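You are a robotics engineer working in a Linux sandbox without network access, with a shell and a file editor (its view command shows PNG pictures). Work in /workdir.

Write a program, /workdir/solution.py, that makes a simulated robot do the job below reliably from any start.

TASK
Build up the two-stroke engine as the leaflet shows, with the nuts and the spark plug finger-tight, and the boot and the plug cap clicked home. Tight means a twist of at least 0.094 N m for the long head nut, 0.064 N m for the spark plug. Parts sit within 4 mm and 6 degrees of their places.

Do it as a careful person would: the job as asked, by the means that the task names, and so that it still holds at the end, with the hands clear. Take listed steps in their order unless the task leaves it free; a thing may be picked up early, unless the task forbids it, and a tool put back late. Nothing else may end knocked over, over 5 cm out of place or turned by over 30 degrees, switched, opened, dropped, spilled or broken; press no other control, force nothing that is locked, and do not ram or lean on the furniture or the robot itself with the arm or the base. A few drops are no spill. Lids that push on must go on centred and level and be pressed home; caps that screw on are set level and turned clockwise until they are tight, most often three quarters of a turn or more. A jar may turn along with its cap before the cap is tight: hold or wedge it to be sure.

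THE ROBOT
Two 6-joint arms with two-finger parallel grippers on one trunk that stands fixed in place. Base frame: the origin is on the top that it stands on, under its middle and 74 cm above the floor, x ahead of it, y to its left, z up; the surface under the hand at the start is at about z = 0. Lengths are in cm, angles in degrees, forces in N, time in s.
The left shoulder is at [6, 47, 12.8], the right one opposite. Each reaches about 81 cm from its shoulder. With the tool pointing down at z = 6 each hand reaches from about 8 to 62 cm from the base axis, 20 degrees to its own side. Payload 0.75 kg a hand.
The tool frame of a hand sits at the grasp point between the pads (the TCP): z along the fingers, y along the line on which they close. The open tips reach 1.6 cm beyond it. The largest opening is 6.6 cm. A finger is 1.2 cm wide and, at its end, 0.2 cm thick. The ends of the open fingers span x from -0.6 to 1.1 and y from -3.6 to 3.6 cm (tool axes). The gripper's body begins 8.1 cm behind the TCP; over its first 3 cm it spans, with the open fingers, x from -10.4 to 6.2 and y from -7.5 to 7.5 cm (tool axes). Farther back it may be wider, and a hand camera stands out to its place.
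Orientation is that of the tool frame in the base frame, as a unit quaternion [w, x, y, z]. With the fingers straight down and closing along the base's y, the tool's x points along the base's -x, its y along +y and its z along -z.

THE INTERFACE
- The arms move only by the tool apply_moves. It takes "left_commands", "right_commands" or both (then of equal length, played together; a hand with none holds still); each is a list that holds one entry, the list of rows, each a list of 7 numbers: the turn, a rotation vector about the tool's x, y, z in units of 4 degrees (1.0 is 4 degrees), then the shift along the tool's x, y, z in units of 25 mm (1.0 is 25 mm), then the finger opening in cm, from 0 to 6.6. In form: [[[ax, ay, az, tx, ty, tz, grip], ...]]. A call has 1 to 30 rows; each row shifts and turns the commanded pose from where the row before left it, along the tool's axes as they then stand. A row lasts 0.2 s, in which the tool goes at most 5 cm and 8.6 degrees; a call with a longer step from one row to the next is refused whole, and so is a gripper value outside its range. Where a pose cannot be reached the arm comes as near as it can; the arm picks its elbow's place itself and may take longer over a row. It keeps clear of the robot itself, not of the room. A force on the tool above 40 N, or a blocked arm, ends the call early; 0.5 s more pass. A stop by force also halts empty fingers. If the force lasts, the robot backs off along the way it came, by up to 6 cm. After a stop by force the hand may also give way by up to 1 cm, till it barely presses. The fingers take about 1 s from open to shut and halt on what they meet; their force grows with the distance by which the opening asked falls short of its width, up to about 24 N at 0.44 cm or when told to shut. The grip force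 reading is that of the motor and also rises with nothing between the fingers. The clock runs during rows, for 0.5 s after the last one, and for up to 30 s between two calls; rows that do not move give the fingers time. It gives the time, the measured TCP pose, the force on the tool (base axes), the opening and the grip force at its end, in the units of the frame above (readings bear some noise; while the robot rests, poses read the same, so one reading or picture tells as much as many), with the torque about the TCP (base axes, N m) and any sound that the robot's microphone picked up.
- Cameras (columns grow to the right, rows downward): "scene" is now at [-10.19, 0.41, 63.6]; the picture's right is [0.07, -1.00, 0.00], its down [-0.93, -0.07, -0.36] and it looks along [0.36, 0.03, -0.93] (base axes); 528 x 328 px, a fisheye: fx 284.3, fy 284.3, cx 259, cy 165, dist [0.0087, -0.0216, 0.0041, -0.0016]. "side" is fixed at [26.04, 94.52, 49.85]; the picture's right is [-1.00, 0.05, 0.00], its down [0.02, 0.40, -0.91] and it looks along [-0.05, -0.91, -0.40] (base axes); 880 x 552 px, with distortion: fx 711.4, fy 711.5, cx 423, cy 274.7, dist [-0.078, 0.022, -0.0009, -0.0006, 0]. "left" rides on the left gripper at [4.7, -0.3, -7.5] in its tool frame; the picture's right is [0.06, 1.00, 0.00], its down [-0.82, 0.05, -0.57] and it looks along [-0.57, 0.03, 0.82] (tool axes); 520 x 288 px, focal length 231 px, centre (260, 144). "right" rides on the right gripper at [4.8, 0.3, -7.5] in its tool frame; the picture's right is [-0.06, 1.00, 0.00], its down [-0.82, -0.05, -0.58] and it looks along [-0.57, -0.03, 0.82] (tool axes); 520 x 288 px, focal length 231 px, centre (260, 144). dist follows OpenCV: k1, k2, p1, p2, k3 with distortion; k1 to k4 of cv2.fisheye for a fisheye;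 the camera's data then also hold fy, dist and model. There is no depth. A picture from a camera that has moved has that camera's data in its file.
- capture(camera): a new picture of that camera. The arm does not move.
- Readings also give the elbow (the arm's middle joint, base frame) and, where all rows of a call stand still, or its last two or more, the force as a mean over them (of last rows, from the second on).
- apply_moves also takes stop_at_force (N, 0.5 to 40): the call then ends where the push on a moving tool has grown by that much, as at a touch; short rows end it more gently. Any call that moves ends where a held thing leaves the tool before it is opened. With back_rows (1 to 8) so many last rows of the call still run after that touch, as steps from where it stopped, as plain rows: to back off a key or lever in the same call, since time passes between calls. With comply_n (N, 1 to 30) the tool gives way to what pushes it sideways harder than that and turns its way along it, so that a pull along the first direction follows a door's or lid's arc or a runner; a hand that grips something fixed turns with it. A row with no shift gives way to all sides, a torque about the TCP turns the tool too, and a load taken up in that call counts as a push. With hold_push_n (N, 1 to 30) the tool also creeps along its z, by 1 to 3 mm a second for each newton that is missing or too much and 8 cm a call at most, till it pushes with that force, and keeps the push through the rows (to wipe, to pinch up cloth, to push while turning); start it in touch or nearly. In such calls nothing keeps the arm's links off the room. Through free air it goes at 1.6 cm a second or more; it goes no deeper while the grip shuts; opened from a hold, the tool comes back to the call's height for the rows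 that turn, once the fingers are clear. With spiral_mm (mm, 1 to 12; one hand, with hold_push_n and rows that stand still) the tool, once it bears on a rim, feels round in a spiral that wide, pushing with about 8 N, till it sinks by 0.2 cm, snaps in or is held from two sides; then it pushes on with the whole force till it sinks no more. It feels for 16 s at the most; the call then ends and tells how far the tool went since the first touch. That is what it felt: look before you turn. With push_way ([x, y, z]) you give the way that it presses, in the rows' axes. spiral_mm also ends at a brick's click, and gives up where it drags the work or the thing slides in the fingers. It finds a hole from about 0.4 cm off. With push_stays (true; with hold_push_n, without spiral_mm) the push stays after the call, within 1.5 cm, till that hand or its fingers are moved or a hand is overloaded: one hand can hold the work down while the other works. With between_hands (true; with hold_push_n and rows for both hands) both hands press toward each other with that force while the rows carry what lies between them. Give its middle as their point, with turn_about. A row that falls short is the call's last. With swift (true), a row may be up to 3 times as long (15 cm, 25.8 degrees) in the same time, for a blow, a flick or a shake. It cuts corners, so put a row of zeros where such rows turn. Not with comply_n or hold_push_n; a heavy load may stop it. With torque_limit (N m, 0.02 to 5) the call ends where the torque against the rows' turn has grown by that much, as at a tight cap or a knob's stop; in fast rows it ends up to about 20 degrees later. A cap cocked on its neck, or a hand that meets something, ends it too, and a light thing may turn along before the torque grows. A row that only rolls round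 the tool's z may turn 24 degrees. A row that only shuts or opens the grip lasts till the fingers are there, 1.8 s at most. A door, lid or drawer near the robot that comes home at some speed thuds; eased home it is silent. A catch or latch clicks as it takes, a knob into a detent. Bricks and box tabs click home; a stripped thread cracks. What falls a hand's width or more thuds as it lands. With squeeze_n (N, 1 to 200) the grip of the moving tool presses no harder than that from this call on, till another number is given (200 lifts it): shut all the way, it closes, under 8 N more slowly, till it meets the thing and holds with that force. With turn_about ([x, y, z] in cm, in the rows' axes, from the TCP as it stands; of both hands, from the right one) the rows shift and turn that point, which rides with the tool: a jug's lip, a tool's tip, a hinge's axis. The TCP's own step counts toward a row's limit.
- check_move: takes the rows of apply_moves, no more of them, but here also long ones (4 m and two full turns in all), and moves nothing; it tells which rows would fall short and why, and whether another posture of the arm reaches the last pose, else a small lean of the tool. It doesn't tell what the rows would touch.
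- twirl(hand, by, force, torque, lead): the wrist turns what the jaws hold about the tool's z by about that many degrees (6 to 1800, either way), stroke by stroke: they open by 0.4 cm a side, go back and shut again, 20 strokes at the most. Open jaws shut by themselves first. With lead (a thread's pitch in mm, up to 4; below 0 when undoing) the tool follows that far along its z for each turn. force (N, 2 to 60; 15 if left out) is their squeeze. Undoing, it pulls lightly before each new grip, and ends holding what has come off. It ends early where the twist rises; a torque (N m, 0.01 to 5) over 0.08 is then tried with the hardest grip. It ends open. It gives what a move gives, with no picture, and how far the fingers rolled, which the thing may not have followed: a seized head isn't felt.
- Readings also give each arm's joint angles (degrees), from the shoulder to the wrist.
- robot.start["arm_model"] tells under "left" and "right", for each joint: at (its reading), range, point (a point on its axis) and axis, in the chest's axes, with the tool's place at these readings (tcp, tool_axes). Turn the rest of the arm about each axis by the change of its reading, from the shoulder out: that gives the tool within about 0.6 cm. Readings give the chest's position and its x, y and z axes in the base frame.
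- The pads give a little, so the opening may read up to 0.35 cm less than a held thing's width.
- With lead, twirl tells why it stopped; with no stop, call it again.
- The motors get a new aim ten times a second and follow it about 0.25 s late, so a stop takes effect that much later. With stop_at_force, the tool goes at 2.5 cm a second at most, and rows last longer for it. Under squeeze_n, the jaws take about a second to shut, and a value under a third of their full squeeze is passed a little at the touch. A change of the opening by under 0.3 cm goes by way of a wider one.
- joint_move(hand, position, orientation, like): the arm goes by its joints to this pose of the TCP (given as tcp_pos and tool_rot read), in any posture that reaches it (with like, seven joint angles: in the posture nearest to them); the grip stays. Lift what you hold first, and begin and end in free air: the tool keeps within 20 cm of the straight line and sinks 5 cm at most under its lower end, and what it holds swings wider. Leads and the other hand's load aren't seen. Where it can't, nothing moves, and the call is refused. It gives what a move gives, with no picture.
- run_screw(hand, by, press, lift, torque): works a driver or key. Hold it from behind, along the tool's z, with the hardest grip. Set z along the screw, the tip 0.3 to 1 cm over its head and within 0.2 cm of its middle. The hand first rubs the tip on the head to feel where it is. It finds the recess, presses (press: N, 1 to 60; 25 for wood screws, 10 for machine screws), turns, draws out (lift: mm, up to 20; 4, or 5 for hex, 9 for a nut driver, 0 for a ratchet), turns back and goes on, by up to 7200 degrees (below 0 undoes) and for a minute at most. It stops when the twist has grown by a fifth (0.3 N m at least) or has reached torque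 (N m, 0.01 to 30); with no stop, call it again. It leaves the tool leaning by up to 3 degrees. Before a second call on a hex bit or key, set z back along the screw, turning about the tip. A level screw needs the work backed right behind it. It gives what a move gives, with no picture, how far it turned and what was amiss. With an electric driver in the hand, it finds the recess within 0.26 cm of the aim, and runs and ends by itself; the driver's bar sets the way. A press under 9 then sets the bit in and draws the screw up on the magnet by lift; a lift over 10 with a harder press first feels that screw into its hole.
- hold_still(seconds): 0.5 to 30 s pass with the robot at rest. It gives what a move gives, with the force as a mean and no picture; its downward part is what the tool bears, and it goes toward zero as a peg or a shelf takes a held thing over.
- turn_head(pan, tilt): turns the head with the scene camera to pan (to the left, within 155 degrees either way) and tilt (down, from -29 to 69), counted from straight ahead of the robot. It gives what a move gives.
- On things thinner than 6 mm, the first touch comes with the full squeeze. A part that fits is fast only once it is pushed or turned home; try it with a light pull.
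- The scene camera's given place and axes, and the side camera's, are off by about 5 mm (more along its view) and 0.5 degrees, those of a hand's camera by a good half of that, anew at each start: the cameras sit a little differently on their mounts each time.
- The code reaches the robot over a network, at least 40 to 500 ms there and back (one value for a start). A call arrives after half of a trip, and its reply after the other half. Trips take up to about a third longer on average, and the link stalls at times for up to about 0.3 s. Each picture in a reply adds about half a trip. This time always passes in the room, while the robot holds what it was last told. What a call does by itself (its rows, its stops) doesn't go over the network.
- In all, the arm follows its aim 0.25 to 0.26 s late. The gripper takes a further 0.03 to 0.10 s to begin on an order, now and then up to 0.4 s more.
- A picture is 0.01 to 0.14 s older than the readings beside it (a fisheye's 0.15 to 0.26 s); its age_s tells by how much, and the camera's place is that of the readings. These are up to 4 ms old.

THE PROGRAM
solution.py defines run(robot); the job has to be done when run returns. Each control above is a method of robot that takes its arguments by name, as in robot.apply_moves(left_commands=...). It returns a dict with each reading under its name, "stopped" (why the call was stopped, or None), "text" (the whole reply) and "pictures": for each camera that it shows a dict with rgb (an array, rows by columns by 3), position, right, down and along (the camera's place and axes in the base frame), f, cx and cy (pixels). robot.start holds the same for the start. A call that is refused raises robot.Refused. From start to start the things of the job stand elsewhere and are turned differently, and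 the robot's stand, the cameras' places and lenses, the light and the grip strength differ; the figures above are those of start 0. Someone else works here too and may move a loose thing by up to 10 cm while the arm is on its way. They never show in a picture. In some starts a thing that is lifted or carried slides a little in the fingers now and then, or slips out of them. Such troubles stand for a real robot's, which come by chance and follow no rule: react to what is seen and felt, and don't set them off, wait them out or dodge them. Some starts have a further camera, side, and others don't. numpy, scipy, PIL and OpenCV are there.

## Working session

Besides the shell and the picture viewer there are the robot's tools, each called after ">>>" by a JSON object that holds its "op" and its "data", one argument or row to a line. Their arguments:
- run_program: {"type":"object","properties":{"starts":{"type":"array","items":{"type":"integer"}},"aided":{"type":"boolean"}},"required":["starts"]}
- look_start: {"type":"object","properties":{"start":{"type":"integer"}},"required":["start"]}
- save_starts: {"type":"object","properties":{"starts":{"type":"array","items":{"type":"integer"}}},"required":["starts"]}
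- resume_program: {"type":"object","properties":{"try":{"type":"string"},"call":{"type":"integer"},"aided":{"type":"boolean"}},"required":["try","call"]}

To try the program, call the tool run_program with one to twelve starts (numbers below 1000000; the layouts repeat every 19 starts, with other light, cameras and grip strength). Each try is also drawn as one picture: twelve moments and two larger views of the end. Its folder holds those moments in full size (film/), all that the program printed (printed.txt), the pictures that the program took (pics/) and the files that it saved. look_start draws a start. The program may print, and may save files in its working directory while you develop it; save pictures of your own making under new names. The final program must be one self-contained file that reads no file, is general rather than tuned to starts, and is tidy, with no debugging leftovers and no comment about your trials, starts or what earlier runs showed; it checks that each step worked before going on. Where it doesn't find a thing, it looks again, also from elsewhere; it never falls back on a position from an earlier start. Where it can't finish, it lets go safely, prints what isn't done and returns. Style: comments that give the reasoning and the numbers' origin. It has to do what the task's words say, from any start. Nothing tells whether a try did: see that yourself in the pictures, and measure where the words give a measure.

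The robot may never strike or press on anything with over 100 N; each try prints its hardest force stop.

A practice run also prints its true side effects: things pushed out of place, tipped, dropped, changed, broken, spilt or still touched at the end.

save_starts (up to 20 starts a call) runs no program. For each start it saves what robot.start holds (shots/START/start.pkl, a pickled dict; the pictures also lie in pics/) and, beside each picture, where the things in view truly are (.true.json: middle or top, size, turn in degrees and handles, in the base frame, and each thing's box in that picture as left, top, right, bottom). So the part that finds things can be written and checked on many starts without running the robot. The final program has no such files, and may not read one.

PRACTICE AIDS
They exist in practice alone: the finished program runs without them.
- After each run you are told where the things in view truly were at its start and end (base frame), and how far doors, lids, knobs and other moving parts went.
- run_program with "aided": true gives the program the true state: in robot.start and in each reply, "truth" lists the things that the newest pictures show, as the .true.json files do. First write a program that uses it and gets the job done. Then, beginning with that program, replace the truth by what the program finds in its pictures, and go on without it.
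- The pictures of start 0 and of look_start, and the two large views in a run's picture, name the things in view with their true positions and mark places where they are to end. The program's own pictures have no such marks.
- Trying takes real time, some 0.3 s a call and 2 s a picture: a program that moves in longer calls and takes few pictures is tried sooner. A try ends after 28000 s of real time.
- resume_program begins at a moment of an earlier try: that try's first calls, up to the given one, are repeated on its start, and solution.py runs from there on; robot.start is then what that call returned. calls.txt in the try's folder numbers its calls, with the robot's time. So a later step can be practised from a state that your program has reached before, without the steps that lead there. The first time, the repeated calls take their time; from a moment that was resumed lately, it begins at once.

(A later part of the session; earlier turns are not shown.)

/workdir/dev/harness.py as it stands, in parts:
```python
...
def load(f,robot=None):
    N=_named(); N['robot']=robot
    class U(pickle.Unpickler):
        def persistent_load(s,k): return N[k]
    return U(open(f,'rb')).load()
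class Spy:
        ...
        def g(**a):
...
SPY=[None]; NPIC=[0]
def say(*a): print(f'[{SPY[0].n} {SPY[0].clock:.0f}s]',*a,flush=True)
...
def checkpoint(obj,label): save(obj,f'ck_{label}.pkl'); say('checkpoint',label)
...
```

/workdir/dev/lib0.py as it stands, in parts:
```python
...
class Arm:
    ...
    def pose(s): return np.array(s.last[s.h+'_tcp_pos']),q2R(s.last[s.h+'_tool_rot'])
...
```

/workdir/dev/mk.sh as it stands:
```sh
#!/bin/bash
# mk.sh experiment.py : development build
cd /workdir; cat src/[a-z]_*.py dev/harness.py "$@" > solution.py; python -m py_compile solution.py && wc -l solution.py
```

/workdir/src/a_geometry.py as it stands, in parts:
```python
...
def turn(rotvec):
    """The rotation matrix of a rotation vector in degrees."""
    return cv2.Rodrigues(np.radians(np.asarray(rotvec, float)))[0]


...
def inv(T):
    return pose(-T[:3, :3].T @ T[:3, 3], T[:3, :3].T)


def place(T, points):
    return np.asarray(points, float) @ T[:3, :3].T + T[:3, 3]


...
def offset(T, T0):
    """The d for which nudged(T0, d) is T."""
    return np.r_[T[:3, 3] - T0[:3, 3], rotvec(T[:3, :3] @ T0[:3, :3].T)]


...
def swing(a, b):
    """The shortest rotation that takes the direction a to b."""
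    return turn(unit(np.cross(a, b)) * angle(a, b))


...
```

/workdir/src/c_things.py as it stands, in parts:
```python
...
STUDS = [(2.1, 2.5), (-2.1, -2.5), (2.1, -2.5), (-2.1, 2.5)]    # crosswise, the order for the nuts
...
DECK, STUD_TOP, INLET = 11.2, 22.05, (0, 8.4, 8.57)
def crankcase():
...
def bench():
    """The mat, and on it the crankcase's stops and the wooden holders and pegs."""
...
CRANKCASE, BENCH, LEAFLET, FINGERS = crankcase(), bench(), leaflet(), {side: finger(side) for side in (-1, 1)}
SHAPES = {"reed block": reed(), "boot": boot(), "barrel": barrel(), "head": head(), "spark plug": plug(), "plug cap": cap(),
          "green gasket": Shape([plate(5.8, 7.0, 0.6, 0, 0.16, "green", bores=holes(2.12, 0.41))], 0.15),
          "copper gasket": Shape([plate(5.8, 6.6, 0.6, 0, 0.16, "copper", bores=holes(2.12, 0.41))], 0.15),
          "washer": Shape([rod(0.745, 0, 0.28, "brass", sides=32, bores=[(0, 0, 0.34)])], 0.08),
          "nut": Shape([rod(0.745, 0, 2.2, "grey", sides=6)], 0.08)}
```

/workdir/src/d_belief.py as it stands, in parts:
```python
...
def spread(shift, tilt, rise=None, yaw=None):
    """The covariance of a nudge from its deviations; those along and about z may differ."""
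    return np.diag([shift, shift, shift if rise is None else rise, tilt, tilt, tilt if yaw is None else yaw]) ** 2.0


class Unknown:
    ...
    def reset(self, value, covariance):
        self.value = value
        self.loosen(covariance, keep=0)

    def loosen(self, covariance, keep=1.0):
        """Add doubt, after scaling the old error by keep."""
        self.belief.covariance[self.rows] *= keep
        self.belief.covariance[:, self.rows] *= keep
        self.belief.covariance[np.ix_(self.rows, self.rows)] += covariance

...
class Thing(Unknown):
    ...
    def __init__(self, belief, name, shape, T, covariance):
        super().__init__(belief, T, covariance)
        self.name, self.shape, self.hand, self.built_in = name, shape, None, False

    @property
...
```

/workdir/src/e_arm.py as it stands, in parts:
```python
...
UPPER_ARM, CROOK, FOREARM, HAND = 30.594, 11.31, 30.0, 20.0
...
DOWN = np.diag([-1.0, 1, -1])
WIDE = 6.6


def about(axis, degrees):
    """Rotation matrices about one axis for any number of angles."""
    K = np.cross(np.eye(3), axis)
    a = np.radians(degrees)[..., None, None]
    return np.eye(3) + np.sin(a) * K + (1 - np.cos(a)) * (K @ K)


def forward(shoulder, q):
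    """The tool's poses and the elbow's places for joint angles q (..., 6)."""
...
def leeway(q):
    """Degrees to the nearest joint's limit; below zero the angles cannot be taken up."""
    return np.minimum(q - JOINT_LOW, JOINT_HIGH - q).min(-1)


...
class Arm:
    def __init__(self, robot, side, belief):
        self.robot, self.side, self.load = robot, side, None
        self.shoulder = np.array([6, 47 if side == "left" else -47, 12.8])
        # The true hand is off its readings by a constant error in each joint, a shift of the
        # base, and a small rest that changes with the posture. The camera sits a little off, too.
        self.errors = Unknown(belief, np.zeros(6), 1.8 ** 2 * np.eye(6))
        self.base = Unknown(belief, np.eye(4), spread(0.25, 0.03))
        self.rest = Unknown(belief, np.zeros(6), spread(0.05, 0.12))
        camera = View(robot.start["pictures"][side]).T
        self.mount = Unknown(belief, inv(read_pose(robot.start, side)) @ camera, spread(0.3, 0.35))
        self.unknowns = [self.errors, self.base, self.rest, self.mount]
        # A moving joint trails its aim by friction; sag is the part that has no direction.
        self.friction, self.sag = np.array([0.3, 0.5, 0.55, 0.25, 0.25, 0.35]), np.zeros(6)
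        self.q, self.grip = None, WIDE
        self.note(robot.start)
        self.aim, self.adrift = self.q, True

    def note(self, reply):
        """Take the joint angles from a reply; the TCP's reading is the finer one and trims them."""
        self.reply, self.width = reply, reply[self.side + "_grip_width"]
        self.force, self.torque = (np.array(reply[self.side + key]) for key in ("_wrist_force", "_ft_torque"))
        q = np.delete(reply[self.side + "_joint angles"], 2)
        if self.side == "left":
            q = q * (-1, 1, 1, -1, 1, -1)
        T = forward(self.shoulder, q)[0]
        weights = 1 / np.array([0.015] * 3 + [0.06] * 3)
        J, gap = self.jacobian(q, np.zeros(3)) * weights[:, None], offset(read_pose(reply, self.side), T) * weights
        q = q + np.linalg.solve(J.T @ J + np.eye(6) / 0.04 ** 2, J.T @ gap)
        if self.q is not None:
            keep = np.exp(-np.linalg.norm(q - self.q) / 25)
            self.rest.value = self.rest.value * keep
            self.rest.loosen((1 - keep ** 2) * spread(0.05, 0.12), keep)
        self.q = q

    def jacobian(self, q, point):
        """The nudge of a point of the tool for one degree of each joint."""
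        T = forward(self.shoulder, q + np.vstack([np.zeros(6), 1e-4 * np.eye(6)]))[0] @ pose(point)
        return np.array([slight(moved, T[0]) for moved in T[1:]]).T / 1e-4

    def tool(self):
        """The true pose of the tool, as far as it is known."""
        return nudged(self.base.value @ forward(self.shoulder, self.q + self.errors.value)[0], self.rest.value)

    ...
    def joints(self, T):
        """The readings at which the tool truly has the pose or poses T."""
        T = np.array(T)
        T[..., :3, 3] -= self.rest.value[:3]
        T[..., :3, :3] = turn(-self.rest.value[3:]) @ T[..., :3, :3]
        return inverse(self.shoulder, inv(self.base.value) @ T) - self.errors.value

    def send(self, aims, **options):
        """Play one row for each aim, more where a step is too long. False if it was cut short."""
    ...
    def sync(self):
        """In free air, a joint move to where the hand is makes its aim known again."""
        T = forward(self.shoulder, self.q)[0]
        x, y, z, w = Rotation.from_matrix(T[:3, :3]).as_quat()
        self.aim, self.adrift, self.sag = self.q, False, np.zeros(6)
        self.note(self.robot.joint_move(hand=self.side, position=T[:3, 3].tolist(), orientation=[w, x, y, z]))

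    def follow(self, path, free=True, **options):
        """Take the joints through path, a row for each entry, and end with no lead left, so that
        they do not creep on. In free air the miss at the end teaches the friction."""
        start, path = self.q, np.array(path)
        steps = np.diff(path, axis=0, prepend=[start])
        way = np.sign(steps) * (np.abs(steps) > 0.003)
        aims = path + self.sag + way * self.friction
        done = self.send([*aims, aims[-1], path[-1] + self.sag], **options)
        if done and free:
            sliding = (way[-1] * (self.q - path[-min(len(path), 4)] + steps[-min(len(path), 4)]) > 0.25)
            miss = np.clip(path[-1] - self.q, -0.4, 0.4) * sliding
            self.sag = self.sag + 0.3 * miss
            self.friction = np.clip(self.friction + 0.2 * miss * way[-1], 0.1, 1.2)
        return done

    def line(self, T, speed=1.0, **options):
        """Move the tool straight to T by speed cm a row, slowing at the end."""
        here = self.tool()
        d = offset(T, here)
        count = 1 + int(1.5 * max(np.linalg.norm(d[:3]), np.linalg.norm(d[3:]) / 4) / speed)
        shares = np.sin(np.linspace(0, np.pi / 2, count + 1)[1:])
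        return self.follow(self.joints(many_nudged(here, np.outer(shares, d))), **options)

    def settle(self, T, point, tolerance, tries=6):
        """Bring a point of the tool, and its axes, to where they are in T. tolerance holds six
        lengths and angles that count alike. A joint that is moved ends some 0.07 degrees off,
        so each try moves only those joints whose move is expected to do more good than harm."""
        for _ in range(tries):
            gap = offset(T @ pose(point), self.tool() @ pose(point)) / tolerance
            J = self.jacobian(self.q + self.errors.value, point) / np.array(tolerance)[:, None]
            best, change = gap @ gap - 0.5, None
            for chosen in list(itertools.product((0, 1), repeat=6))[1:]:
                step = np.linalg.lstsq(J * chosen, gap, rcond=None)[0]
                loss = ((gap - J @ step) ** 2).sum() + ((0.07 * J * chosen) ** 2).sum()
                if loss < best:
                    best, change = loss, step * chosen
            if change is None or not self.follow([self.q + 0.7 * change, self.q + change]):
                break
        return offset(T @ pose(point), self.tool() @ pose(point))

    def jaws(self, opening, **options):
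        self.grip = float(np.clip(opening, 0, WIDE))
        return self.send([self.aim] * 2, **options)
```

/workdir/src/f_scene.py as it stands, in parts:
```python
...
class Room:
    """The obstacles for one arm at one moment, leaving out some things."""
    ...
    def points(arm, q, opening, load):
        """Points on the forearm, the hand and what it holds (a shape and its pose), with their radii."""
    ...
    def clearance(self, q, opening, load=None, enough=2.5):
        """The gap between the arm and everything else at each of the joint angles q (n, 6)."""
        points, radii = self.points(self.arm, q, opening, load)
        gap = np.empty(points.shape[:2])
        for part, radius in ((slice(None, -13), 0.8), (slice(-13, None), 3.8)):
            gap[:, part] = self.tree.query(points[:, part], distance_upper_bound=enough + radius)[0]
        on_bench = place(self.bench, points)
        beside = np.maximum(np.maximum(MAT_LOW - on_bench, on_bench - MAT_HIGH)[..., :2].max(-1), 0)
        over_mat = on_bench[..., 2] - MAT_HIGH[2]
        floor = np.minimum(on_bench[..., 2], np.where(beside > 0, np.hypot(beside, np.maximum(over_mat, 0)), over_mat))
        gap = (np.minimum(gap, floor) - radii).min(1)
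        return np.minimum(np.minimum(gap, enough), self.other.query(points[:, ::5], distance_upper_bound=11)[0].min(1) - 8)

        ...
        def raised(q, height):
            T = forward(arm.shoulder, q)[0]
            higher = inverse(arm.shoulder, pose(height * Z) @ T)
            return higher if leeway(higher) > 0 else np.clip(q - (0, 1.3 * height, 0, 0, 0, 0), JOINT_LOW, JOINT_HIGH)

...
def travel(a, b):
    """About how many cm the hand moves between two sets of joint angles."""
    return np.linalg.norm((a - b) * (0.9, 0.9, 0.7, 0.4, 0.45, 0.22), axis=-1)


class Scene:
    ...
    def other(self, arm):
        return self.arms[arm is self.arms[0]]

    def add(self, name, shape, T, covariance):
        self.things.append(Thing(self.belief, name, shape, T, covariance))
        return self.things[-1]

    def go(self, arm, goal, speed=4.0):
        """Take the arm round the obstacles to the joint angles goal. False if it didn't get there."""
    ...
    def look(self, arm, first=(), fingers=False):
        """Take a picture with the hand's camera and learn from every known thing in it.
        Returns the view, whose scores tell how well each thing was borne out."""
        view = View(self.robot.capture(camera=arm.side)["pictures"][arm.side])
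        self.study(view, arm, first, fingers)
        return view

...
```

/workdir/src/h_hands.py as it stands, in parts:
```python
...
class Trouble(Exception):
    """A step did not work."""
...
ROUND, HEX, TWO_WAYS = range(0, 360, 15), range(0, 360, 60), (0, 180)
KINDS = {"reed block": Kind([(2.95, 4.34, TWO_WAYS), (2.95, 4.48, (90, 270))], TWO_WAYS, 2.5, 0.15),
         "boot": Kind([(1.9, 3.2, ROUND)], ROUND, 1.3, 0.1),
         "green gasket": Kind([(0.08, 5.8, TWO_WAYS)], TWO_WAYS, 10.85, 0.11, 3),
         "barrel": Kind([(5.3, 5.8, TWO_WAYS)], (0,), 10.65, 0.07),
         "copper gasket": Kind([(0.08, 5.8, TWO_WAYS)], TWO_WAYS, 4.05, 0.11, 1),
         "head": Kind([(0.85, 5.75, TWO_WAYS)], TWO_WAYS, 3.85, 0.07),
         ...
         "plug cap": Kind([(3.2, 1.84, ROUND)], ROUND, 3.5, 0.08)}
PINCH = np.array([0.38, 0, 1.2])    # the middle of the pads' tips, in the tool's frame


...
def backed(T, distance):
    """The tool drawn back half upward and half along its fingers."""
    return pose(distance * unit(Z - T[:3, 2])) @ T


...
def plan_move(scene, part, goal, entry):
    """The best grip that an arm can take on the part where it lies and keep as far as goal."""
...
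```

```bash
cd /workdir; cat runs/006_start*/replies.txt | tr '|' '\n' | grep -v "left_\|right_\|joints allow" | cut -c1-150 | sort | uniq -c | sort -rn | head; python - <<'E'
import re
s=open('src/e_arm.py').read()
a=s.index("        # A moving joint trails its aim by friction;"); b=s.index("        self.q, self.grip = None, WIDE")
s=s[:a]+"""        self.drag, self.drag_doubt = DRAG.copy(), np.diag(DRAG_SPREAD ** 2)
"""+s[b:]
s=s.replace('''WIDE = 6.6
''','''WIDE = 6.6
PINCH = np.array([0.38, 0, 1.2])    # the middle of the pads' tips, in the tool's frame
STIFFNESS = np.array([3.0, 3.0, 2.6, 0.4, 0.45, 0.31])    # N m for a degree that a joint trails its aim
JITTER = np.array([0.07, 0.09, 0.11, 0.13, 0.13, 0.1])    # degrees by which a joint's short move misses
# What a joint's aim must lead it by, in degrees: four shares of the arm's weight that the motors
# don't bear, six pulls that change with the posture, and six frictions. Each arm learns its own.
DRAG = np.r_[0.2, 0.55, 0.4, -0.08, np.zeros(6), 0.28, 0.45, 0.42, 0.15, 0.15, 0.28]
DRAG_SPREAD = np.r_[0.15, 0.2, 0.15, 0.08, np.full(6, 0.2), 0.08, 0.12, 0.12, 0.07, 0.07, 0.07]
''')
s=s.replace('''            self.rest.loosen((1 - keep ** 2) * spread(0.05, 0.12), keep)
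''','''            self.rest.loosen((1 - keep ** 2) * spread(0.05, 0.12), keep)
            keep = np.r_[np.ones(4), np.full(6, 0.99 * keep ** 0.4), np.ones(6)]
            self.drag = self.drag * keep
            self.drag_doubt = self.drag_doubt * np.outer(keep, keep) + np.diag((1 - keep ** 2) * DRAG_SPREAD ** 2)
''')
s=s.replace("self.aim, self.adrift, self.sag = self.q, False, np.zeros(6)","self.aim, self.adrift = self.q, False")
a=s.index("    def follow("); b=s.index("    def line(")
s=s[:a]+'''    def drag_terms(self, q, way):
        """The factors of the drag's entries for each joint, at q and moving that way (-1, 0 or 1)."""
        T, elbow = forward(self.shoulder, q + np.vstack([np.zeros(6), 1e-3 * np.eye(6)]))
        heights = np.c_[elbow[:, 2] / 30, (T[:, 2, 3] - HAND * T[:, 2, 2]) / 30, T[:, 2, 2], T[:, 2, 0]]
        levers = (heights[1:] - heights[0]) / np.radians(1e-3)
        levers[:3, 2:] *= STIFFNESS[4] / STIFFNESS[1]
        return np.c_[levers, np.eye(6), np.diag(way)]

    def lead(self, q, way=np.zeros(6), push=np.zeros(6)):
        """How far the aims must lead q for the hand to bear its load and give a push (N and N m)."""
        wrench = np.r_[(push[:3] + (self.load.weight if self.load else 0) * Z) * np.degrees(0.01), push[3:]]
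        return self.drag_terms(q, way) @ self.drag + wrench @ self.jacobian(q, PINCH) / STIFFNESS

    def follow(self, path, push=None, **options):
        """Take the joints through path, a row for each entry, and end with no lead for friction
        left, so that they do not creep on. With no push it is free air, where a miss teaches the drag."""
        steps = np.diff(path, axis=0, prepend=[self.q])
        ways = np.sign(steps) * (np.abs(steps) > 0.003)
        wrench = np.zeros(6) if push is None else np.asarray(push, float)
        aims = [q + self.lead(q, way, wrench) for q, way in zip(path, ways)]
        done = self.send([*aims, aims[-1], path[-1] + self.lead(path[-1], push=wrench)], **options)
        if done and push is None:
            moved = ways[-1] != 0
            A, miss = self.drag_terms(self.q, ways[-1])[moved], (aims[-1] - self.q - self.lead(self.q, ways[-1]))[moved]
            gain = self.drag_doubt @ A.T @ np.linalg.inv(A @ self.drag_doubt @ A.T + 0.15 ** 2 * np.eye(len(A)))
            self.drag, self.drag_doubt = self.drag + gain @ np.clip(miss, -0.7, 0.7), self.drag_doubt - gain @ A @ self.drag_doubt
        return done

'''+s[b:]
a=s.index("    def settle("); b=s.index("    def jaws(")
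s=s[:a]+'''    def gap(self, T, point):
        return offset(T @ pose(point), self.tool() @ pose(point))

    def step(self, T, point, tolerance, **options):
        """Move a point of the tool, and its axes, toward where they are in T. tolerance holds six
        lengths and angles that count alike. Every joint that moves ends a little off, so only those
        move that are expected to do more good than harm. False if there are none."""
        gap = self.gap(T, point) / tolerance
        J = self.jacobian(self.q + self.errors.value, point) / np.array(tolerance)[:, None]
        best, change = gap @ gap - 0.5, None
        for chosen in list(itertools.product((0, 1), repeat=6))[1:]:
            turns = np.linalg.lstsq(J * chosen, gap, rcond=None)[0]
            loss = ((gap - J @ turns) ** 2).sum() + ((JITTER * J * chosen) ** 2).sum()
            if loss < best:
                best, change = loss, turns * chosen
        return change is not None and self.follow([self.q + 0.6 * change, self.q + change], **options)

    def settle(self, T, point, tolerance, tries=6):
        """Take steps till the point is within tolerance or none would help. Returns the gap left."""
        for _ in range(tries):
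            if np.abs(self.gap(T, point) / tolerance).max() < 1 or not self.step(T, point, tolerance):
                break
        return self.gap(T, point)

'''+s[b:]
open('src/e_arm.py','w').write(s)
s=open('src/h_hands.py').read()
s=s.replace("PINCH = np.array([0.38, 0, 1.2])    # the middle of the pads' tips, in the tool's frame\n","")
s=s.replace('TWO_WAYS, 2.5, 0.15),','TWO_WAYS, 2.5, 0.15, 0.2),')
open('src/h_hands.py','w').write(s)
s=open('src/d_belief.py').read()
s=s.replace("self.name, self.shape, self.hand, self.built_in = name, shape, None, False","self.name, self.shape, self.hand, self.built_in = name, shape, None, False\n        self.weight = WEIGHTS.get(name, 0.1)")
open('src/d_belief.py','w').write(s)
s=open('src/c_things.py').read()
s+='''WEIGHTS = {"barrel": 4.0, "head": 2.0, "reed block": 0.4, "spark plug": 0.4}    # N; the others are slight
'''
open('src/c_things.py','w').write(s)
s=open('src/f_scene.py').read()
s=s.replace("""        gap = (np.minimum(gap, floor) - radii).min(1)
""","""        # Walls and doors may stand close beside and behind the robot, so it keeps over its table.
        walls = np.minimum(63 - np.abs(points[..., 1]), points[..., 0] + 22)
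        gap = (np.minimum(np.minimum(gap, floor), walls) - radii).min(1)
""")
open('src/f_scene.py','w').write(s)
E
cat > dev/common.py <<'E'
NAMES={'green base gasket':'green gasket','copper head gasket':'copper gasket','finned cylinder barrel':'barrel','cylinder head':'head','thick head washer':'washer','reed valve block':'reed block','long head nut':'nut','spark plug':'spark plug','red plug cap':'plug cap','rubber inlet boot':'boot'}
def from_truth(S,n):
    import json,glob
    T={}
    for f in glob.glob(f'/workdir/shots/{n}/pics/*.true.json'):
        for t in json.load(open(f))['things']: T[t['name'],tuple(t['centre'])]=t
    T=list(T.values()); g=[t for t in T if t['name'].startswith('green')][0]['centre']; E=pose((g[0]+6,g[1]-30,0))
    S.bench=S.add('bench',BENCH,E,spread(.1,.01,.01,.1)); S.crankcase=S.add('crankcase',CRANKCASE,E,spread(.1,.05,.02,.1))
    lx=[20.16,20.75,20.25,19.45,20.32,18.5,19.6,20.15,19.71,20.87,20.88,19.99,19.39,20.32,20.62,20.6,20.2,19.55,21.18]; ly=[-3.62,-1.67,-6.31,-4.3,0.01,7.27,-0.85,-2.06,-4.44,-2.21,-0.5,-8.46,2.89,-0.02,-2.01,3.53,-0.02,-1.57,-2.39]
    S.add('leaflet',LEAFLET,E@pose((lx[n],ly[n],0)),spread(.5,.1,.05,1))
    for i in range(4): S.add('washer',SHAPES['washer'],E@pose((-7.5,-17.5-5*i,1.8)),spread(.1,.5,.03,1))
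    for t in T:
        if t['name'] in NAMES and 'washer' not in t['name']:
            k=NAMES[t['name']]; sh=SHAPES[k]; R=turn((t['yaw']+90)*Z)
            S.add(k,sh,pose(t['centre'],R)@pose(-sh.middle),spread(.1,.5+t['tilt'],.05+.02*t['tilt'],20 if k in('nut','spark plug') else 1))
def layout_of(robot):
    best=[]
    for n in range(19):
        s=pickle.load(open(f'/workdir/shots/{n}/start.pkl','rb')); best.append(np.abs(s['pictures']['scene']['rgb'].astype(int)-robot.start['pictures']['scene']['rgb']).mean())
    return int(np.argmin(best))
def tru(part,r=1.6): return [(t['centre'],t['yaw'],t['tilt']) for t in SPY[0].truth or [] if NAMES.get(t['name'])==part.name and np.linalg.norm(t['centre']-part.middle)<r]
def looking(target,az,tilt,dist):
    R=turn(az*Z)@turn(-tilt*Y)@DOWN; a=np.radians(26); d=R@np.array([-np.sin(a),0,np.cos(a)])
    return pose(np.array(target)-d*dist-R@np.array([4.75,0,-7.5]),R)
def park(S,arm):
    q=arm.joints(pose((24,arm.shoulder[1],30),DOWN))
    if travel(q,arm.q)>3: return S.go(arm,q)
def calibrate(S):
    for arm in S.arms: park(S,arm)
    for arm in S.arms:
        c=place(S.bench.T,(0,0,8)); az=np.degrees(np.arctan2(*(c-arm.shoulder)[1::-1])); sg=np.sign(az)
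        for k,(da,tilt,dist) in enumerate(((0,10,34),(35,10,30),(-35,10,30),(-140,-25,28),(10,35,26))):
            q=arm.joints(looking(c,az+sg*da,tilt,dist))
            if leeway(q)>0 and Room(S,arm).clearance(q[None],6.6,enough=5)[0]>2 and S.go(arm,q):
                say('miss',q-arm.q); v=S.look(arm,fingers=True)
        say(arm.errors.value,arm.drag); park(S,arm)
    S.margin=1.5
NOPUSH=np.zeros(6)
def down(n): return np.r_[-n*Z,0,0,0]
def pick(S,part,plan):
    arm=plan.arm; arm.grip=plan.opening
    if not S.go(arm,arm.joints(backed(part.T@plan.grip,3))): raise Trouble('no way')
    v=S.look(arm,[part]); say('hover',part.name,v.scores.get(part),part.middle,tru(part),np.sqrt(np.diag(part.covariance)))
    arm.line(raised(part.T@plan.grip,.3),.7); say('line miss',arm.gap(raised(part.T@plan.grip,.3),PINCH))
    say('settled',arm.settle(part.T@plan.grip,PINCH,(.08,.08,.06 if part.shape.high[2]<1 else .15,1,1,1)))
    arm.grip=0; arm.send([arm.aim]*3); say('width',arm.width,arm.reply[arm.side+'_grasp_force'],'of',plan.width)
    T=inv(arm.tool())@part.T; F=T@plan.grip@pose(PINCH); R=swing(F[:3,1],Y)
    T=pose(F[:3,3]*(1,0,1),R)@pose(-F[:3,3])@T
    part.reset(T,np.diag([.08,.03,.08,.8,1.5,.8])**2); part.hand=arm; arm.load=part
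    U=raised(arm.tool(),3); arm.line(U,.7); v=S.look(arm); say('lift miss',arm.gap(U,PINCH),'local',arm.drag[4:10],'in hand',v.scores.get(part),offset(part.value@plan.grip@pose(PINCH),T@plan.grip@pose(PINCH)),np.sqrt(np.diag(part.covariance)))
def find(S,name): return [t for t in S.things if t.name==name and not t.built_in][0]
def release(S,arm,part,T,opening):
    arm.follow([arm.q],push=NOPUSH); arm.load=None; arm.grip=opening; arm.follow([arm.q],push=NOPUSH); part.hand=None; part.reset(T,spread(.06,.5,.05,1.)); part.built_in=True
    arm.line(backed(arm.tool(),3),.8)
    v=S.look(arm,[part]); say('released',v.scores.get(part),offset(part.T,T),tru(part))
def engage(S,part,seat,entry=None,depth=.5,force=2):
    arm,kind=part.hand,KINDS[part.name]; goal=lambda h:raised(seat(),h)@inv(part.value); entry=entry or kind.entry
    if not S.go(arm,arm.joints(goal(entry+1.5)),3): raise Trouble('no way')
    yaw=.5 if len(kind.turns)<3 else 4; tol=np.array((kind.play/2,kind.play/2,.12,.8,.8,yaw))
    for h in (1.5,.45):
        if h<1: arm.line(goal(entry+h),.5)
        part.loosen(spread(.02,.3)); v=S.look(arm); say('above',h,v.scores.get(part),v.scores.get(S.crankcase),offset(part.T,raised(seat(),entry+h)),tru(part),part.middle)
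    for k in range(8):
        n0=SPY[0].n; e=arm.settle(goal(entry+.25),part.value[:3,3],tol); n0=SPY[0].n-n0
        q0=arm.q; arm.step(goal(entry-depth),part.value[:3,3],tol*(1,1,2,1.5,1.5,1.5),push=down(0)); d=offset(part.T,raised(seat(),entry))
        say('ENGAGE',part.name,k,n0,-e,'->',d,'dq',arm.q-q0,'F',arm.force)
        if d[2]>-depth*.6:
            arm.step(goal(entry-depth),part.value[:3,3],tol*(1,1,2,1.5,1.5,1.5),push=down(force)); d=offset(part.T,raised(seat(),entry)); say('   again',d,'F',arm.force)
        if d[2]<-depth*.6: return goal
        arm.line(goal(entry+.3),.5)
        if k%2: part.loosen(spread(.03,1.5)); v=S.look(arm); say('   look',v.scores.get(part),offset(part.T,raised(seat(),entry)),tru(part),part.middle)
    raise Trouble('not in')
def lower(S,part,goal,heights,speed=.5,force=0,stop=.35):
    arm=part.hand
    for h in heights:
        ok=arm.line(goal(h),speed,push=down(force)); e=offset(part.T,goal(h)@part.value); say('down',round(h,2),force,e,'F',arm.force,arm.torque,'w',arm.width)
        if not ok or e[2]>stop: return False
    return True
def seat_of(S,name,i=0):
    E=S.crankcase.T; B=lambda n:[t for t in S.things if t.name==n and t.built_in][0].T
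    if name=='reed block': return E@pose(np.array(INLET)-2.47*Z)
    if name=='boot': return B('reed block')@pose(3.52*Z)
    if name in('washer','nut'): return E@pose((*STUDS[i],{'washer':20.95,'nut':21.25}[name]))
    if name=='spark plug': return B('head')@pose(1.7*Z)
    if name=='plug cap': return B('spark plug')@pose(2.7*Z)
    return E@pose({'green gasket':11.2,'barrel':11.37,'copper gasket':17.97,'head':18.14}[name]*Z)
def fetch(S,name,i=0):
    part=find(S,name); kind=KINDS[name]; t0=time.time(); plan=plan_move(S,part,seat_of(S,name,i),kind.entry)
    if plan is None: raise Trouble('no plan '+name)
    arm=plan.arm; say(name,arm.side,'lean',np.degrees(np.arcsin(plan.grip[2,0])).round(),plan.opening,plan.turn,round(time.time()-t0,1)); park(S,S.other(arm))
    pick(S,part,plan); return part,plan,lambda:seat_of(S,name,i)@pose(R=turn(plan.turn*Z))
E
cat > dev/x1.py <<'E'
def run(robot):
    robot=SPY[0]=Spy(robot); n=layout_of(robot); S=Scene(robot); from_truth(S,n); calibrate(S); checkpoint(S,'cal')
    for name,i in [(k,0) for k in('reed block','boot','green gasket','barrel','copper gasket','head')]+[('washer',i) for i in range(4)]:
        part,plan,seat=fetch(S,name,i); arm=plan.arm; kind=KINDS[name]
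        goal=engage(S,part,seat,depth=.4 if name=='washer' else .5)
        H={'reed block':[.2],'boot':[.3],'green gasket':[7,3],'barrel':[7,4.5,2,0],'copper gasket':[1],'head':[2,0],'washer':[.3]}[name]
        ok=lower(S,part,goal,H)
        if name=='boot':
            for f in (5,10,15,20,25,30):
                lower(S,part,goal,[.1],force=f)
                if 'click' in robot.last['text']: break
            part.loosen(spread(.1,2)); v=S.look(arm); say('seen',ok,v.scores.get(part),offset(part.T,seat()),tru(part))
        release(S,arm,part,seat(),min(WIDE,plan.width+1.0)); checkpoint(S,name.split()[0]+str(i))
E
dev/mk.sh dev/common.py dev/x1.py
```

```text
      2  heard: snap
      1  heard: thud
1235 solution.py
```

>>> {"op": "run_program", "data": {
  "starts": [2,5,8,12],
  "aided": true
}}

```text
start 2: the program crashed; ended at 253 s after 100 calls; force stops 0; side effects: none; picture: runs/008_start2/film.png
truly, at the start (base frame, cm): green base gasket middle [13.5, 31.5, 2.0], turned -90.0 degrees; finned cylinder barrel middle [31.8, 1.0, 4.2], turned 90.0 degrees; copper head gasket middle [25.0, 31.5, 2.0], turned -90.0 degrees; cylinder head middle [33.2, -24.0, 2.3], turned 99.0 degrees; thick head washer middle [12.0, -16.0, 2.0], turned -90.0 degrees; thick head washer middle [12.0, -21.0, 2.0], turned -90.0 degrees; thick head washer middle [12.0, -26.0, 2.0], turned -90.0 degrees; thick head washer middle [12.0, -31.0, 2.0], turned -90.0 degrees; reed valve block middle [31.9, 17.4, 3.3], turned -40.0 degrees; long head nut middle [10.1, 1.3, 2.1], turned 109.0 degrees; long head nut middle [5.8, -15.6, 1.2], turned -135.0 degrees; long head nut middle [9.0, -29.0, 2.1], turned 91.0 degrees; long head nut middle [3.8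, -22.8, 1.2], turned -103.0 degrees; spark plug middle [28.8, -10.3, 4.3], turned 73.0 degrees; red plug cap middle [21.0, -31.9, 3.6], turned -34.0 degrees; rubber inlet boot middle [22.7, 16.5, 2.5], turned 124.0 degrees
truly, at the end (base frame, cm): green base gasket middle [19.4, 1.5, 11.4], turned 90.0 degrees; finned cylinder barrel middle [31.8, 1.0, 4.2], turned 90.0 degrees; copper head gasket middle [25.0, 31.5, 2.0], turned -90.0 degrees; cylinder head middle [33.2, -24.0, 2.3], turned 99.0 degrees; thick head washer middle [12.0, -16.0, 2.0], turned -90.0 degrees; thick head washer middle [12.0, -21.0, 2.0], turned -90.0 degrees; thick head washer middle [12.0, -26.0, 2.0], turned -90.0 degrees; thick head washer middle [12.0, -31.0, 2.0], turned -90.0 degrees; reed valve block middle [19.4, 9.9, 8.7], turned -91.0 degrees; long head nut middle [10.1, 1.3, 2.1], turned 109.0 degrees; long head nut middle [5.8, -15.6, 1.2], turned -135.0 degrees; long head nut middle [9.0, -29.0, 2.1], turned 91.0 degrees; long head nut middle [3.8, -22.8, 1.2], turned -103.0 degrees; spark plug middle [28.8, -10.3, 4.3], turned 73.0 degrees; red plug cap middle [21.0, -31.9, 3.6], turned -34.0 degrees; rubber inlet boot middle [19.4, 9.9, 11.5], turned -97.0 degrees
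0 [-0.5   0.33 -0.83  0.72  2.25  1.65] F [  5.  -13.   34.8] [-0.43 -0.11 -0.04] w 3.07
[72 192s] seen True 0.4183241119903467 [-0.41  0.33 -0.76 -0.93  2.92  1.94] [([19.4, 10.0, 11.5], -97.0, 0)]
[76 198s] released 0.7054627742049933 [ 0.01  0.02  0.1   0.14 -0.37 -0.02] [([19.4, 9.9, 11.5], -97.0, 0)]
[76 198s] checkpoint boot0
[76 198s] green gasket left lean 20.0 6.6 180 0.4
[79 208s] hover green gasket 0.901629811862249 [13.47 31.51  2.02] [([13.5, 31.5, 2.0], -90.0, 0)] [0.04 0.03 0.02 0.21 0.27 0.11]
[80 212s] line miss [ 0.01  0.05  0.04 -0.29  0.12 -0.11]
[83 216s] settled [ 0.03  0.04  0.   -0.7  -0.24  0.04]
[84 218s] width 5.69 30.6 of 5.8
[86 220s] lift miss [ 0.01  0.04 -0.08  0.28 -0.02  0.14] local [ 0.02 -0.21  0.18  0.04  0.07  0.03] in hand 0.7474173574450604 [ 0.    0.    0.02 -0.25 -0.16 -0.14] [0.   0.   0.01 0.26 0.21 0.12]
[89 232s] above 1.5 0.7723732871995052 0.6302850158317856 [ 0.19  0.17 -0.06 -0.08 -0.2   0.26] [([19.7, 1.7, 23.7], 90.0, 0)] [19.7   1.61 23.72]
[91 235s] above 0.45 0.7579018254637327 0.582272566339422 [ 0.03 -0.14  0.02 -0.15 -0.23  0.04] [([19.5, 1.4, 22.7], 90.0, 0)] [19.54  1.31 22.74]
[94 241s] ENGAGE green gasket 0 2 [-0.02 -0.05  0.05  0.09 -0.12  0.01] -> [-0.02 -0.05 -0.56  0.11 -0.09  0.09] dq [ 0.    0.01  1.63 -0.07 -1.61  0.11] F [-1.6  0.7 -0.9]
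[95 244s] down 7 0 [-0.04  0.14  0.05  0.1  -0.21 -0.08] F [-1.   2.4 -1.4] [ 0.09 -0.05  0.06] w 5.69
[96 247s] down 3 0 [-0.06  0.04  0.13  0.01  0.04 -0.04] F [-3.3  7.5 -2.6] [-0.13  0.03  0.02] w 5.69
[100 252s] released 0.5974560631973083 [-0.04  0.01 -0.02 -0.13 -0.1   0.32] [([19.4, 1.5, 11.4], 90.0, 0)]
[100 252s] checkpoint green0
[100 252s] barrel left lean 5.0 6.6 0 0.2
Traceback (most recent call last):
  File "solution.py", line 1226, in run
    part,plan,seat=fetch(S,name,i); arm=plan.arm; kind=KINDS[name]
                   ~~~~~^^^^^^^^^^
  File "solution.py", line 1222, in fetch
    pick(S,part,plan); return part,plan,lambda:seat_of(S,name,i)@pose(R=turn(plan.turn*Z))
    ~~~~^^^^^^^^^^^^^
  File "solution.py", line 1173, in pick
    if not S.go(arm,arm.joints(backed(part.T@plan.grip,3))): raise Trouble('no way')
                                                             ^^^^^^^^^^^^^^^^^^^^^^^
<run_path>.Trouble: no way

start 5: the program crashed; ended at 387 s after 142 calls; force stops 2, the hardest at 41 N; side effects: none; picture: runs/008_start5/film.png
truly, at the start (base frame, cm): green base gasket middle [23.5, 36.5, 2.0], turned -90.0 degrees; finned cylinder barrel middle [36.0, 24.7, 4.2], turned -90.0 degrees; copper head gasket middle [35.0, 36.5, 2.0], turned -90.0 degrees; cylinder head middle [46.6, -32.7, 1.4], turned 87.0 degrees; thick head washer middle [22.0, -11.0, 2.0], turned -90.0 degrees; thick head washer middle [22.0, -16.0, 2.0], turned -90.0 degrees; thick head washer middle [22.0, -21.0, 2.0], turned -90.0 degrees; thick head washer middle [22.0, -26.0, 2.0], turned -90.0 degrees; reed valve block middle [14.2, 20.0, 2.4], turned 128.0 degrees; long head nut middle [14.2, -21.5, 1.2], turned -141.0 degrees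; long head nut middle [45.1, -19.5, 1.2], turned 103.0 degrees; long head nut middle [38.4, -0.1, 2.1], turned -134.0 degrees; long head nut middle [30.8, -33.4, 1.2], turned 84.0 degrees; spark plug middle [39.0, -24.4, 4.3], turned -152.0 degrees; red plug cap middle [31.7, -20.3, 3.6], turned -112.0 degrees; rubber inlet boot middle [10.8, -13.6, 1.6], turned 140.0 degrees
truly, at the end (base frame, cm): green base gasket middle [29.4, 6.6, 11.4], turned 90.0 degrees; finned cylinder barrel middle [29.6, 5.8, 14.7], turned -90.0 degrees; copper head gasket middle [29.5, 6.4, 18.1], turned -90.0 degrees; cylinder head middle [46.6, -32.7, 1.4], turned 87.0 degrees; thick head washer middle [22.0, -11.0, 2.0], turned -90.0 degrees; thick head washer middle [22.0, -16.0, 2.0], turned -90.0 degrees; thick head washer middle [22.0, -21.0, 2.0], turned -90.0 degrees; thick head washer middle [22.0, -26.0, 2.0], turned -90.0 degrees; reed valve block middle [29.5, 14.8, 8.7], turned 89.0 degrees; long head nut middle [14.2, -21.5, 1.2], turned -141.0 degrees; long head nut middle [45.1, -19.5, 1.2], turned 103.0 degrees; long head nut middle [38.4, -0.1, 2.1], turned -134.0 degrees; long head nut middle [30.8, -33.4, 1.2], turned 84.0 degrees; spark plug middle [39.0, -24.4, 4.3], turned -152.0 degrees; red plug cap middle [31.7, -20.3, 3.6], turned -112.0 degrees; rubber inlet boot middle [29.5, 14.8, 11.5], turned 86.0 degrees
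2] stops so far: 2, the hardest at 41 N
   [123] stops so far: 2, the hardest at 41 N
[124 347s] hover copper gasket 0.9521069492193852 [35.04 36.55  1.97] [([35.0, 36.5, 2.0], -90.0, 0)] [0.03 0.02 0.02 0.13 0.13 0.09]
   [125] stops so far: 2, the hardest at 41 N
[125 350s] line miss [-0.04 -0.   -0.01  0.01  0.28  0.04]
   [126] stops so far: 2, the hardest at 41 N
   [127] stops so far: 2, the hardest at 41 N
[127 354s] settled [ 0.07  0.02  0.    0.05 -0.46  0.08]
   [128] stops so far: 2, the hardest at 41 N
[128 356s] width 5.69 31.1 of 5.8
   [129] stops so far: 2, the hardest at 41 N
[130 358s] lift miss [-0.16 -0.03 -0.19  0.03  0.35 -0.18] local [ 0.05  0.02 -0.11 -0.04 -0.01  0.03] in hand 0.8983177939750305 [ 0.02 -0.    0.03 -0.17  0.41 -0.1 ] [0.   0.   0.01 0.2  0.2  0.1 ]
   [131] stops so far: 2, the hardest at 41 N
   [132] stops so far: 2, the hardest at 41 N
[133 369s] above 1.5 0.8427843872530357 0.521829427028731 [-0.05 -0.26 -0.03 -0.38 -0.06 -0.03] [([29.4, 6.2, 23.7], -90.0, 0)] [29.49  6.25 23.71]
   [134] stops so far: 2, the hardest at 41 N
[135 373s] above 0.45 0.8225046705588056 0.3577280796118899 [-0.11  0.12 -0.07  0.22 -0.03  0.19] [([29.4, 6.6, 22.6], -90.0, 1)] [29.42  6.62 22.62]
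   [136] stops so far: 2, the hardest at 41 N
   [137] stops so far: 2, the hardest at 41 N
[137 377s] ENGAGE copper gasket 0 1 [ 0.02 -0.    0.1   0.01 -0.43  0.  ] -> [-0.01  0.08 -0.51  1.05  0.08 -0.06] dq [-0.05  0.63  0.51  0.21  0.01 -0.  ] F [-0.9  2.6 -2.6]
   [138] stops so far: 2, the hardest at 41 N
[138 380s] down 1 0 [-0.07 -0.13  0.05  0.08  0.04 -0.12] F [ 2.9 -4.4  2.9] [0.14 0.15 0.01] w 5.69
   [139] stops so far: 2, the hardest at 41 N
   [140] stops so far: 2, the hardest at 41 N
   [141] stops so far: 2, the hardest at 41 N
[142 386s] released 0.7561385137001402 [-0.02 -0.1  -0.06 -0.32  0.23  0.2 ] [([29.5, 6.4, 18.1], -90.0, 0)]
[142 386s] checkpoint copper0
Traceback (most recent call last):
  File "solution.py", line 1226, in run
    part,plan,seat=fetch(S,name,i); arm=plan.arm; kind=KINDS[name]
                   ~~~~~^^^^^^^^^^
  File "solution.py", line 1220, in fetch
    if plan is None: raise Trouble('no plan '+name)
                     ^^^^^^^^^^^^^^^^^^^^^^^^^^^^^^
<run_path>.Trouble: no plan head

start 8: the program crashed; ended at 265 s after 104 calls; force stops 0; side effects: none; picture: runs/008_start8/film.png
truly, at the start (base frame, cm): green base gasket middle [28.5, 36.5, 2.0], turned -90.0 degrees; finned cylinder barrel middle [42.6, 27.9, 4.2], turned -3.0 degrees; copper head gasket middle [40.0, 36.5, 2.0], turned -90.0 degrees; cylinder head middle [45.7, -38.7, 1.4], turned 105.0 degrees; thick head washer middle [27.0, -11.0, 2.0], turned -90.0 degrees; thick head washer middle [27.0, -16.0, 2.0], turned -90.0 degrees; thick head washer middle [27.0, -21.0, 2.0], turned -90.0 degrees; thick head washer middle [27.0, -26.0, 2.0], turned -90.0 degrees; reed valve block middle [18.3, 30.3, 2.4], turned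 101.0 degrees; long head nut middle [43.1, -28.5, 2.1], turned -57.0 degrees; long head nut middle [43.6, -8.2, 2.1], turned -88.0 degrees; long head nut middle [35.5, -11.3, 2.1], turned -23.0 degrees; long head nut middle [14.6, -7.8, 1.2], turned 17.0 degrees; spark plug middle [22.9, -10.6, 4.3], turned 147.0 degrees; red plug cap middle [6.8, -19.3, 2.7], turned -174.0 degrees; rubber inlet boot middle [44.8, 6.1, 2.5], turned 154.0 degrees
truly, at the end (base frame, cm): green base gasket middle [34.4, 6.5, 11.4], turned -90.0 degrees; finned cylinder barrel middle [42.6, 27.9, 4.2], turned -3.0 degrees; copper head gasket middle [40.0, 36.5, 2.0], turned -90.0 degrees; cylinder head middle [45.7, -38.7, 1.4], turned 105.0 degrees; thick head washer middle [27.0, -11.0, 2.0], turned -90.0 degrees; thick head washer middle [27.0, -16.0, 2.0], turned -90.0 degrees; thick head washer middle [27.0, -21.0, 2.0], turned -90.0 degrees; thick head washer middle [27.0, -26.0, 2.0], turned -90.0 degrees; reed valve block middle [34.6, 14.8, 8.7], turned -90.0 degrees; long head nut middle [43.1, -28.5, 2.1], turned -57.0 degrees; long head nut middle [43.6, -8.2, 2.1], turned -88.0 degrees; long head nut middle [35.5, -11.3, 2.1], turned -23.0 degrees; long head nut middle [14.6, -7.8, 1.2], turned 17.0 degrees; spark plug middle [22.9, -10.6, 4.3], turned 147.0 degrees; red plug cap middle [6.8, -19.3, 2.7], turned -174.0 degrees; rubber inlet boot middle [34.6, 14.8, 11.5], turned 106.0 degrees
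 [ 0.6   0.12 -1.13  2.   -3.16 -1.66] F [-1.2 -1.8 38.3] [-0.01  0.22 -0.21] w 3.19
[75 196s] seen True 0.38804366702112003 [ 0.54  0.27 -0.97  0.73 -2.48 -1.7 ] [([34.6, 14.9, 11.5], 106.0, 0)]
[79 203s] released 0.645333284751443 [ 0.04 -0.05  0.09 -0.02  0.14 -0.01] [([34.6, 14.8, 11.5], 106.0, 0)]
[79 203s] checkpoint boot0
[79 203s] green gasket left lean 20.0 6.6 0 0.5
[81 212s] hover green gasket 0.915926392762808 [28.5  36.49  2.02] [([28.5, 36.5, 2.0], -90.0, 0)] [0.03 0.03 0.02 0.09 0.12 0.08]
[82 216s] line miss [ 0.19  0.05 -0.01 -0.01 -0.45  0.11]
[83 218s] settled [-0.02  0.06 -0.02 -0.37 -0.13  0.04]
[84 219s] width 5.69 32.6 of 5.8
[86 222s] lift miss [-0.25 -0.03 -0.23 -0.07  0.53 -0.18] local [ 0.15 -0.06  0.2  -0.18 -0.09  0.13] in hand 0.8250016198213754 [ 0.02 -0.   -0.    0.02 -0.01  0.02] [0.   0.   0.01 0.24 0.2  0.11]
[89 234s] above 1.5 0.7731963541978474 0.6738139592535072 [-0.01  0.06 -0.27  0.07 -0.1   0.08] [([34.5, 6.6, 23.5], -90.0, 0)] [34.5   6.56 23.45]
[91 237s] above 0.45 0.783392083543018 0.6439271918703001 [-0.08  0.11 -0.1   0.23  0.01 -0.27] [([34.4, 6.6, 22.6], -90.0, 0)] [34.43  6.61 22.57]
[98 251s] ENGAGE green gasket 0 6 [ 0.03 -0.06  0.01 -0.07 -0.15  0.01] -> [-0.09  0.08 -0.45  0.73  0.57  0.05] dq [-0.01  0.32  0.69  0.02  0.06 -0.06] F [-6.4  7.1 -5.9]
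[99 255s] down 7 0 [-0.03  0.07  0.01  0.2   0.07  0.1 ] F [-3.4  3.  -3.4] [-0.09 -0.03  0.01] w 5.69
[100 259s] down 3 0 [-0.04 -0.09  0.04 -0.04  0.08 -0.15] F [ 1.8 -1.3 -0.4] [ 0.03 -0.04  0.  ] w 5.69
[104 264s] released 0.6588267908660136 [-0.11 -0.02 -0.05 -0.09 -0.08  0.34] [([34.4, 6.5, 11.4], -90.0, 0)]
[104 264s] checkpoint green0
[104 264s] barrel left lean 25.0 6.6 0 0.2
Traceback (most recent call last):
  File "solution.py", line 1226, in run
    part,plan,seat=fetch(S,name,i); arm=plan.arm; kind=KINDS[name]
                   ~~~~~^^^^^^^^^^
  File "solution.py", line 1222, in fetch
    pick(S,part,plan); return part,plan,lambda:seat_of(S,name,i)@pose(R=turn(plan.turn*Z))
    ~~~~^^^^^^^^^^^^^
  File "solution.py", line 1173, in pick
    if not S.go(arm,arm.joints(backed(part.T@plan.grip,3))): raise Trouble('no way')
                                                             ^^^^^^^^^^^^^^^^^^^^^^^
<run_path>.Trouble: no way

start 12: the program crashed; ended at 272 s after 106 calls; force stops 0; side effects: none; picture: runs/008_start12/film.png
truly, at the start (base frame, cm): green base gasket middle [23.5, 31.5, 2.0], turned -90.0 degrees; finned cylinder barrel middle [42.2, 18.6, 4.2], turned -96.0 degrees; copper head gasket middle [35.0, 31.5, 2.0], turned -90.0 degrees; cylinder head middle [10.3, -18.4, 1.4], turned 104.0 degrees; thick head washer middle [22.0, -16.0, 2.0], turned -90.0 degrees; thick head washer middle [22.0, -21.0, 2.0], turned -90.0 degrees; thick head washer middle [22.0, -26.0, 2.0], turned -90.0 degrees; thick head washer middle [22.0, -31.0, 2.0], turned -90.0 degrees; reed valve block middle [12.7, 17.8, 2.4], turned 156.0 degrees; long head nut middle [20.0, -34.4, 2.1], turned -31.0 degrees; long head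 nut middle [47.9, -19.7, 1.2], turned -149.0 degrees; long head nut middle [18.0, -14.6, 2.1], turned 65.0 degrees; long head nut middle [36.1, -17.4, 2.1], turned -85.0 degrees; spark plug middle [42.2, 6.7, 4.3], turned 146.0 degrees; red plug cap middle [36.8, -40.0, 2.7], turned -28.0 degrees; rubber inlet boot middle [26.8, 39.0, 2.5], turned 167.0 degrees
truly, at the end (base frame, cm): green base gasket middle [29.3, 1.6, 11.4], turned 90.0 degrees; finned cylinder barrel middle [42.2, 18.6, 4.2], turned -96.0 degrees; copper head gasket middle [35.0, 31.5, 2.0], turned -90.0 degrees; cylinder head middle [10.3, -18.4, 1.4], turned 104.0 degrees; thick head washer middle [22.0, -16.0, 2.0], turned -90.0 degrees; thick head washer middle [22.0, -21.0, 2.0], turned -90.0 degrees; thick head washer middle [22.0, -26.0, 2.0], turned -90.0 degrees; thick head washer middle [22.0, -31.0, 2.0], turned -90.0 degrees; reed valve block middle [29.4, 10.0, 8.7], turned 90.0 degrees; long head nut middle [20.0, -34.4, 2.1], turned -31.0 degrees; long head nut middle [47.9, -19.7, 1.2], turned -149.0 degrees; long head nut middle [18.0, -14.6, 2.1], turned 65.0 degrees; long head nut middle [36.1, -17.4, 2.1], turned -85.0 degrees; spark plug middle [42.2, 6.7, 4.3], turned 146.0 degrees; red plug cap middle [36.8, -40.0, 2.7], turned -28.0 degrees; rubber inlet boot middle [29.4, 10.1, 11.5], turned 81.0 degrees
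seen True 0.42669154764831085 [-0.68  0.44 -0.85  2.92  4.77  1.66] [([29.4, 10.0, 11.5], 81.0, 0)]
   [80] heard: pop
[83 217s] released 0.7006884209267048 [-0.08  0.14  0.12 -0.64  0.01 -0.04] [([29.4, 10.1, 11.5], 81.0, 0)]
[83 217s] checkpoint boot0
[83 217s] green gasket left lean 20.0 6.6 180 0.6
[86 227s] hover green gasket 0.894731879860202 [23.52 31.49  2.  ] [([23.5, 31.5, 2.0], -90.0, 0)] [0.03 0.03 0.02 0.15 0.18 0.08]
[87 230s] line miss [ 0.06 -0.07 -0.09 -0.23 -0.02  0.03]
[88 232s] settled [ 0.04  0.04 -0.03 -0.16 -0.16 -0.08]
[89 234s] width 5.71 20.9 of 5.8
[91 236s] lift miss [-0.08  0.17  0.07  0.24 -0.04  0.2 ] local [ 0.03  0.01  0.15  0.05 -0.21 -0.1 ] in hand 0.7483418136945645 [ 0.04  0.    0.01 -0.34 -0.17 -0.13] [0.   0.   0.01 0.28 0.23 0.12]
[94 250s] above 1.5 0.7728921930194605 0.6467453484951328 [ 0.25  0.07 -0.3   0.38 -0.16  0.42] [([29.8, 1.7, 23.5], 90.0, 0)] [29.74  1.51 23.46]
[96 252s] above 0.45 0.7754415635098246 0.6431288551055353 [ 0.1   0.01 -0.08 -0.13 -0.06 -0.04] [([29.6, 1.6, 22.7], 90.0, 0)] [29.6   1.45 22.63]
[99 258s] ENGAGE green gasket 0 2 [ 0.01  0.02  0.12 -0.11  0.1  -0.1 ] -> [-0.07  0.22 -0.11  0.57  0.41 -0.07] dq [ 0.01  0.02  0.72  0.1   0.   -0.01] F [-3.1  5.4 -3.4]
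[100 260s]    again [-0.12  0.13 -0.77  0.45  0.65  0.01] F [-0.5 -1.4 -0.9]
[101 263s] down 7 0 [-0.13  0.04  0.05  0.36  0.11 -0.14] F [ 0.6 -1.7 -1.3] [ 0.13 -0.01  0.  ] w 5.71
[102 266s] down 3 0 [-0.08  0.05  0.19 -0.02  0.06  0.16] F [-0.3 -1.7 -0.6] [ 0.07 -0.05  0.05] w 5.71
[106 271s] released 0.671626197757606 [-0.12  0.03 -0.09  0.01 -0.07  0.18] [([29.3, 1.6, 11.4], 90.0, 0)]
[106 271s] checkpoint green0
[106 271s] barrel left lean 25.0 6.6 0 0.3
Traceback (most recent call last):
  File "solution.py", line 1226, in run
    part,plan,seat=fetch(S,name,i); arm=plan.arm; kind=KINDS[name]
                   ~~~~~^^^^^^^^^^
  File "solution.py", line 1222, in fetch
    pick(S,part,plan); return part,plan,lambda:seat_of(S,name,i)@pose(R=turn(plan.turn*Z))
    ~~~~^^^^^^^^^^^^^
  File "solution.py", line 1173, in pick
    if not S.go(arm,arm.joints(backed(part.T@plan.grip,3))): raise Trouble('no way')
                                                             ^^^^^^^^^^^^^^^^^^^^^^^
<run_path>.Trouble: no way
```

```bash
ls /workdir/runs
```

```text
002_start1
003_start6
004_start0
005_start10
005_start13
006_start12
006_start2
006_start5
007_start2
007_start5
008_start12
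008_start2
008_start5
008_start8
```

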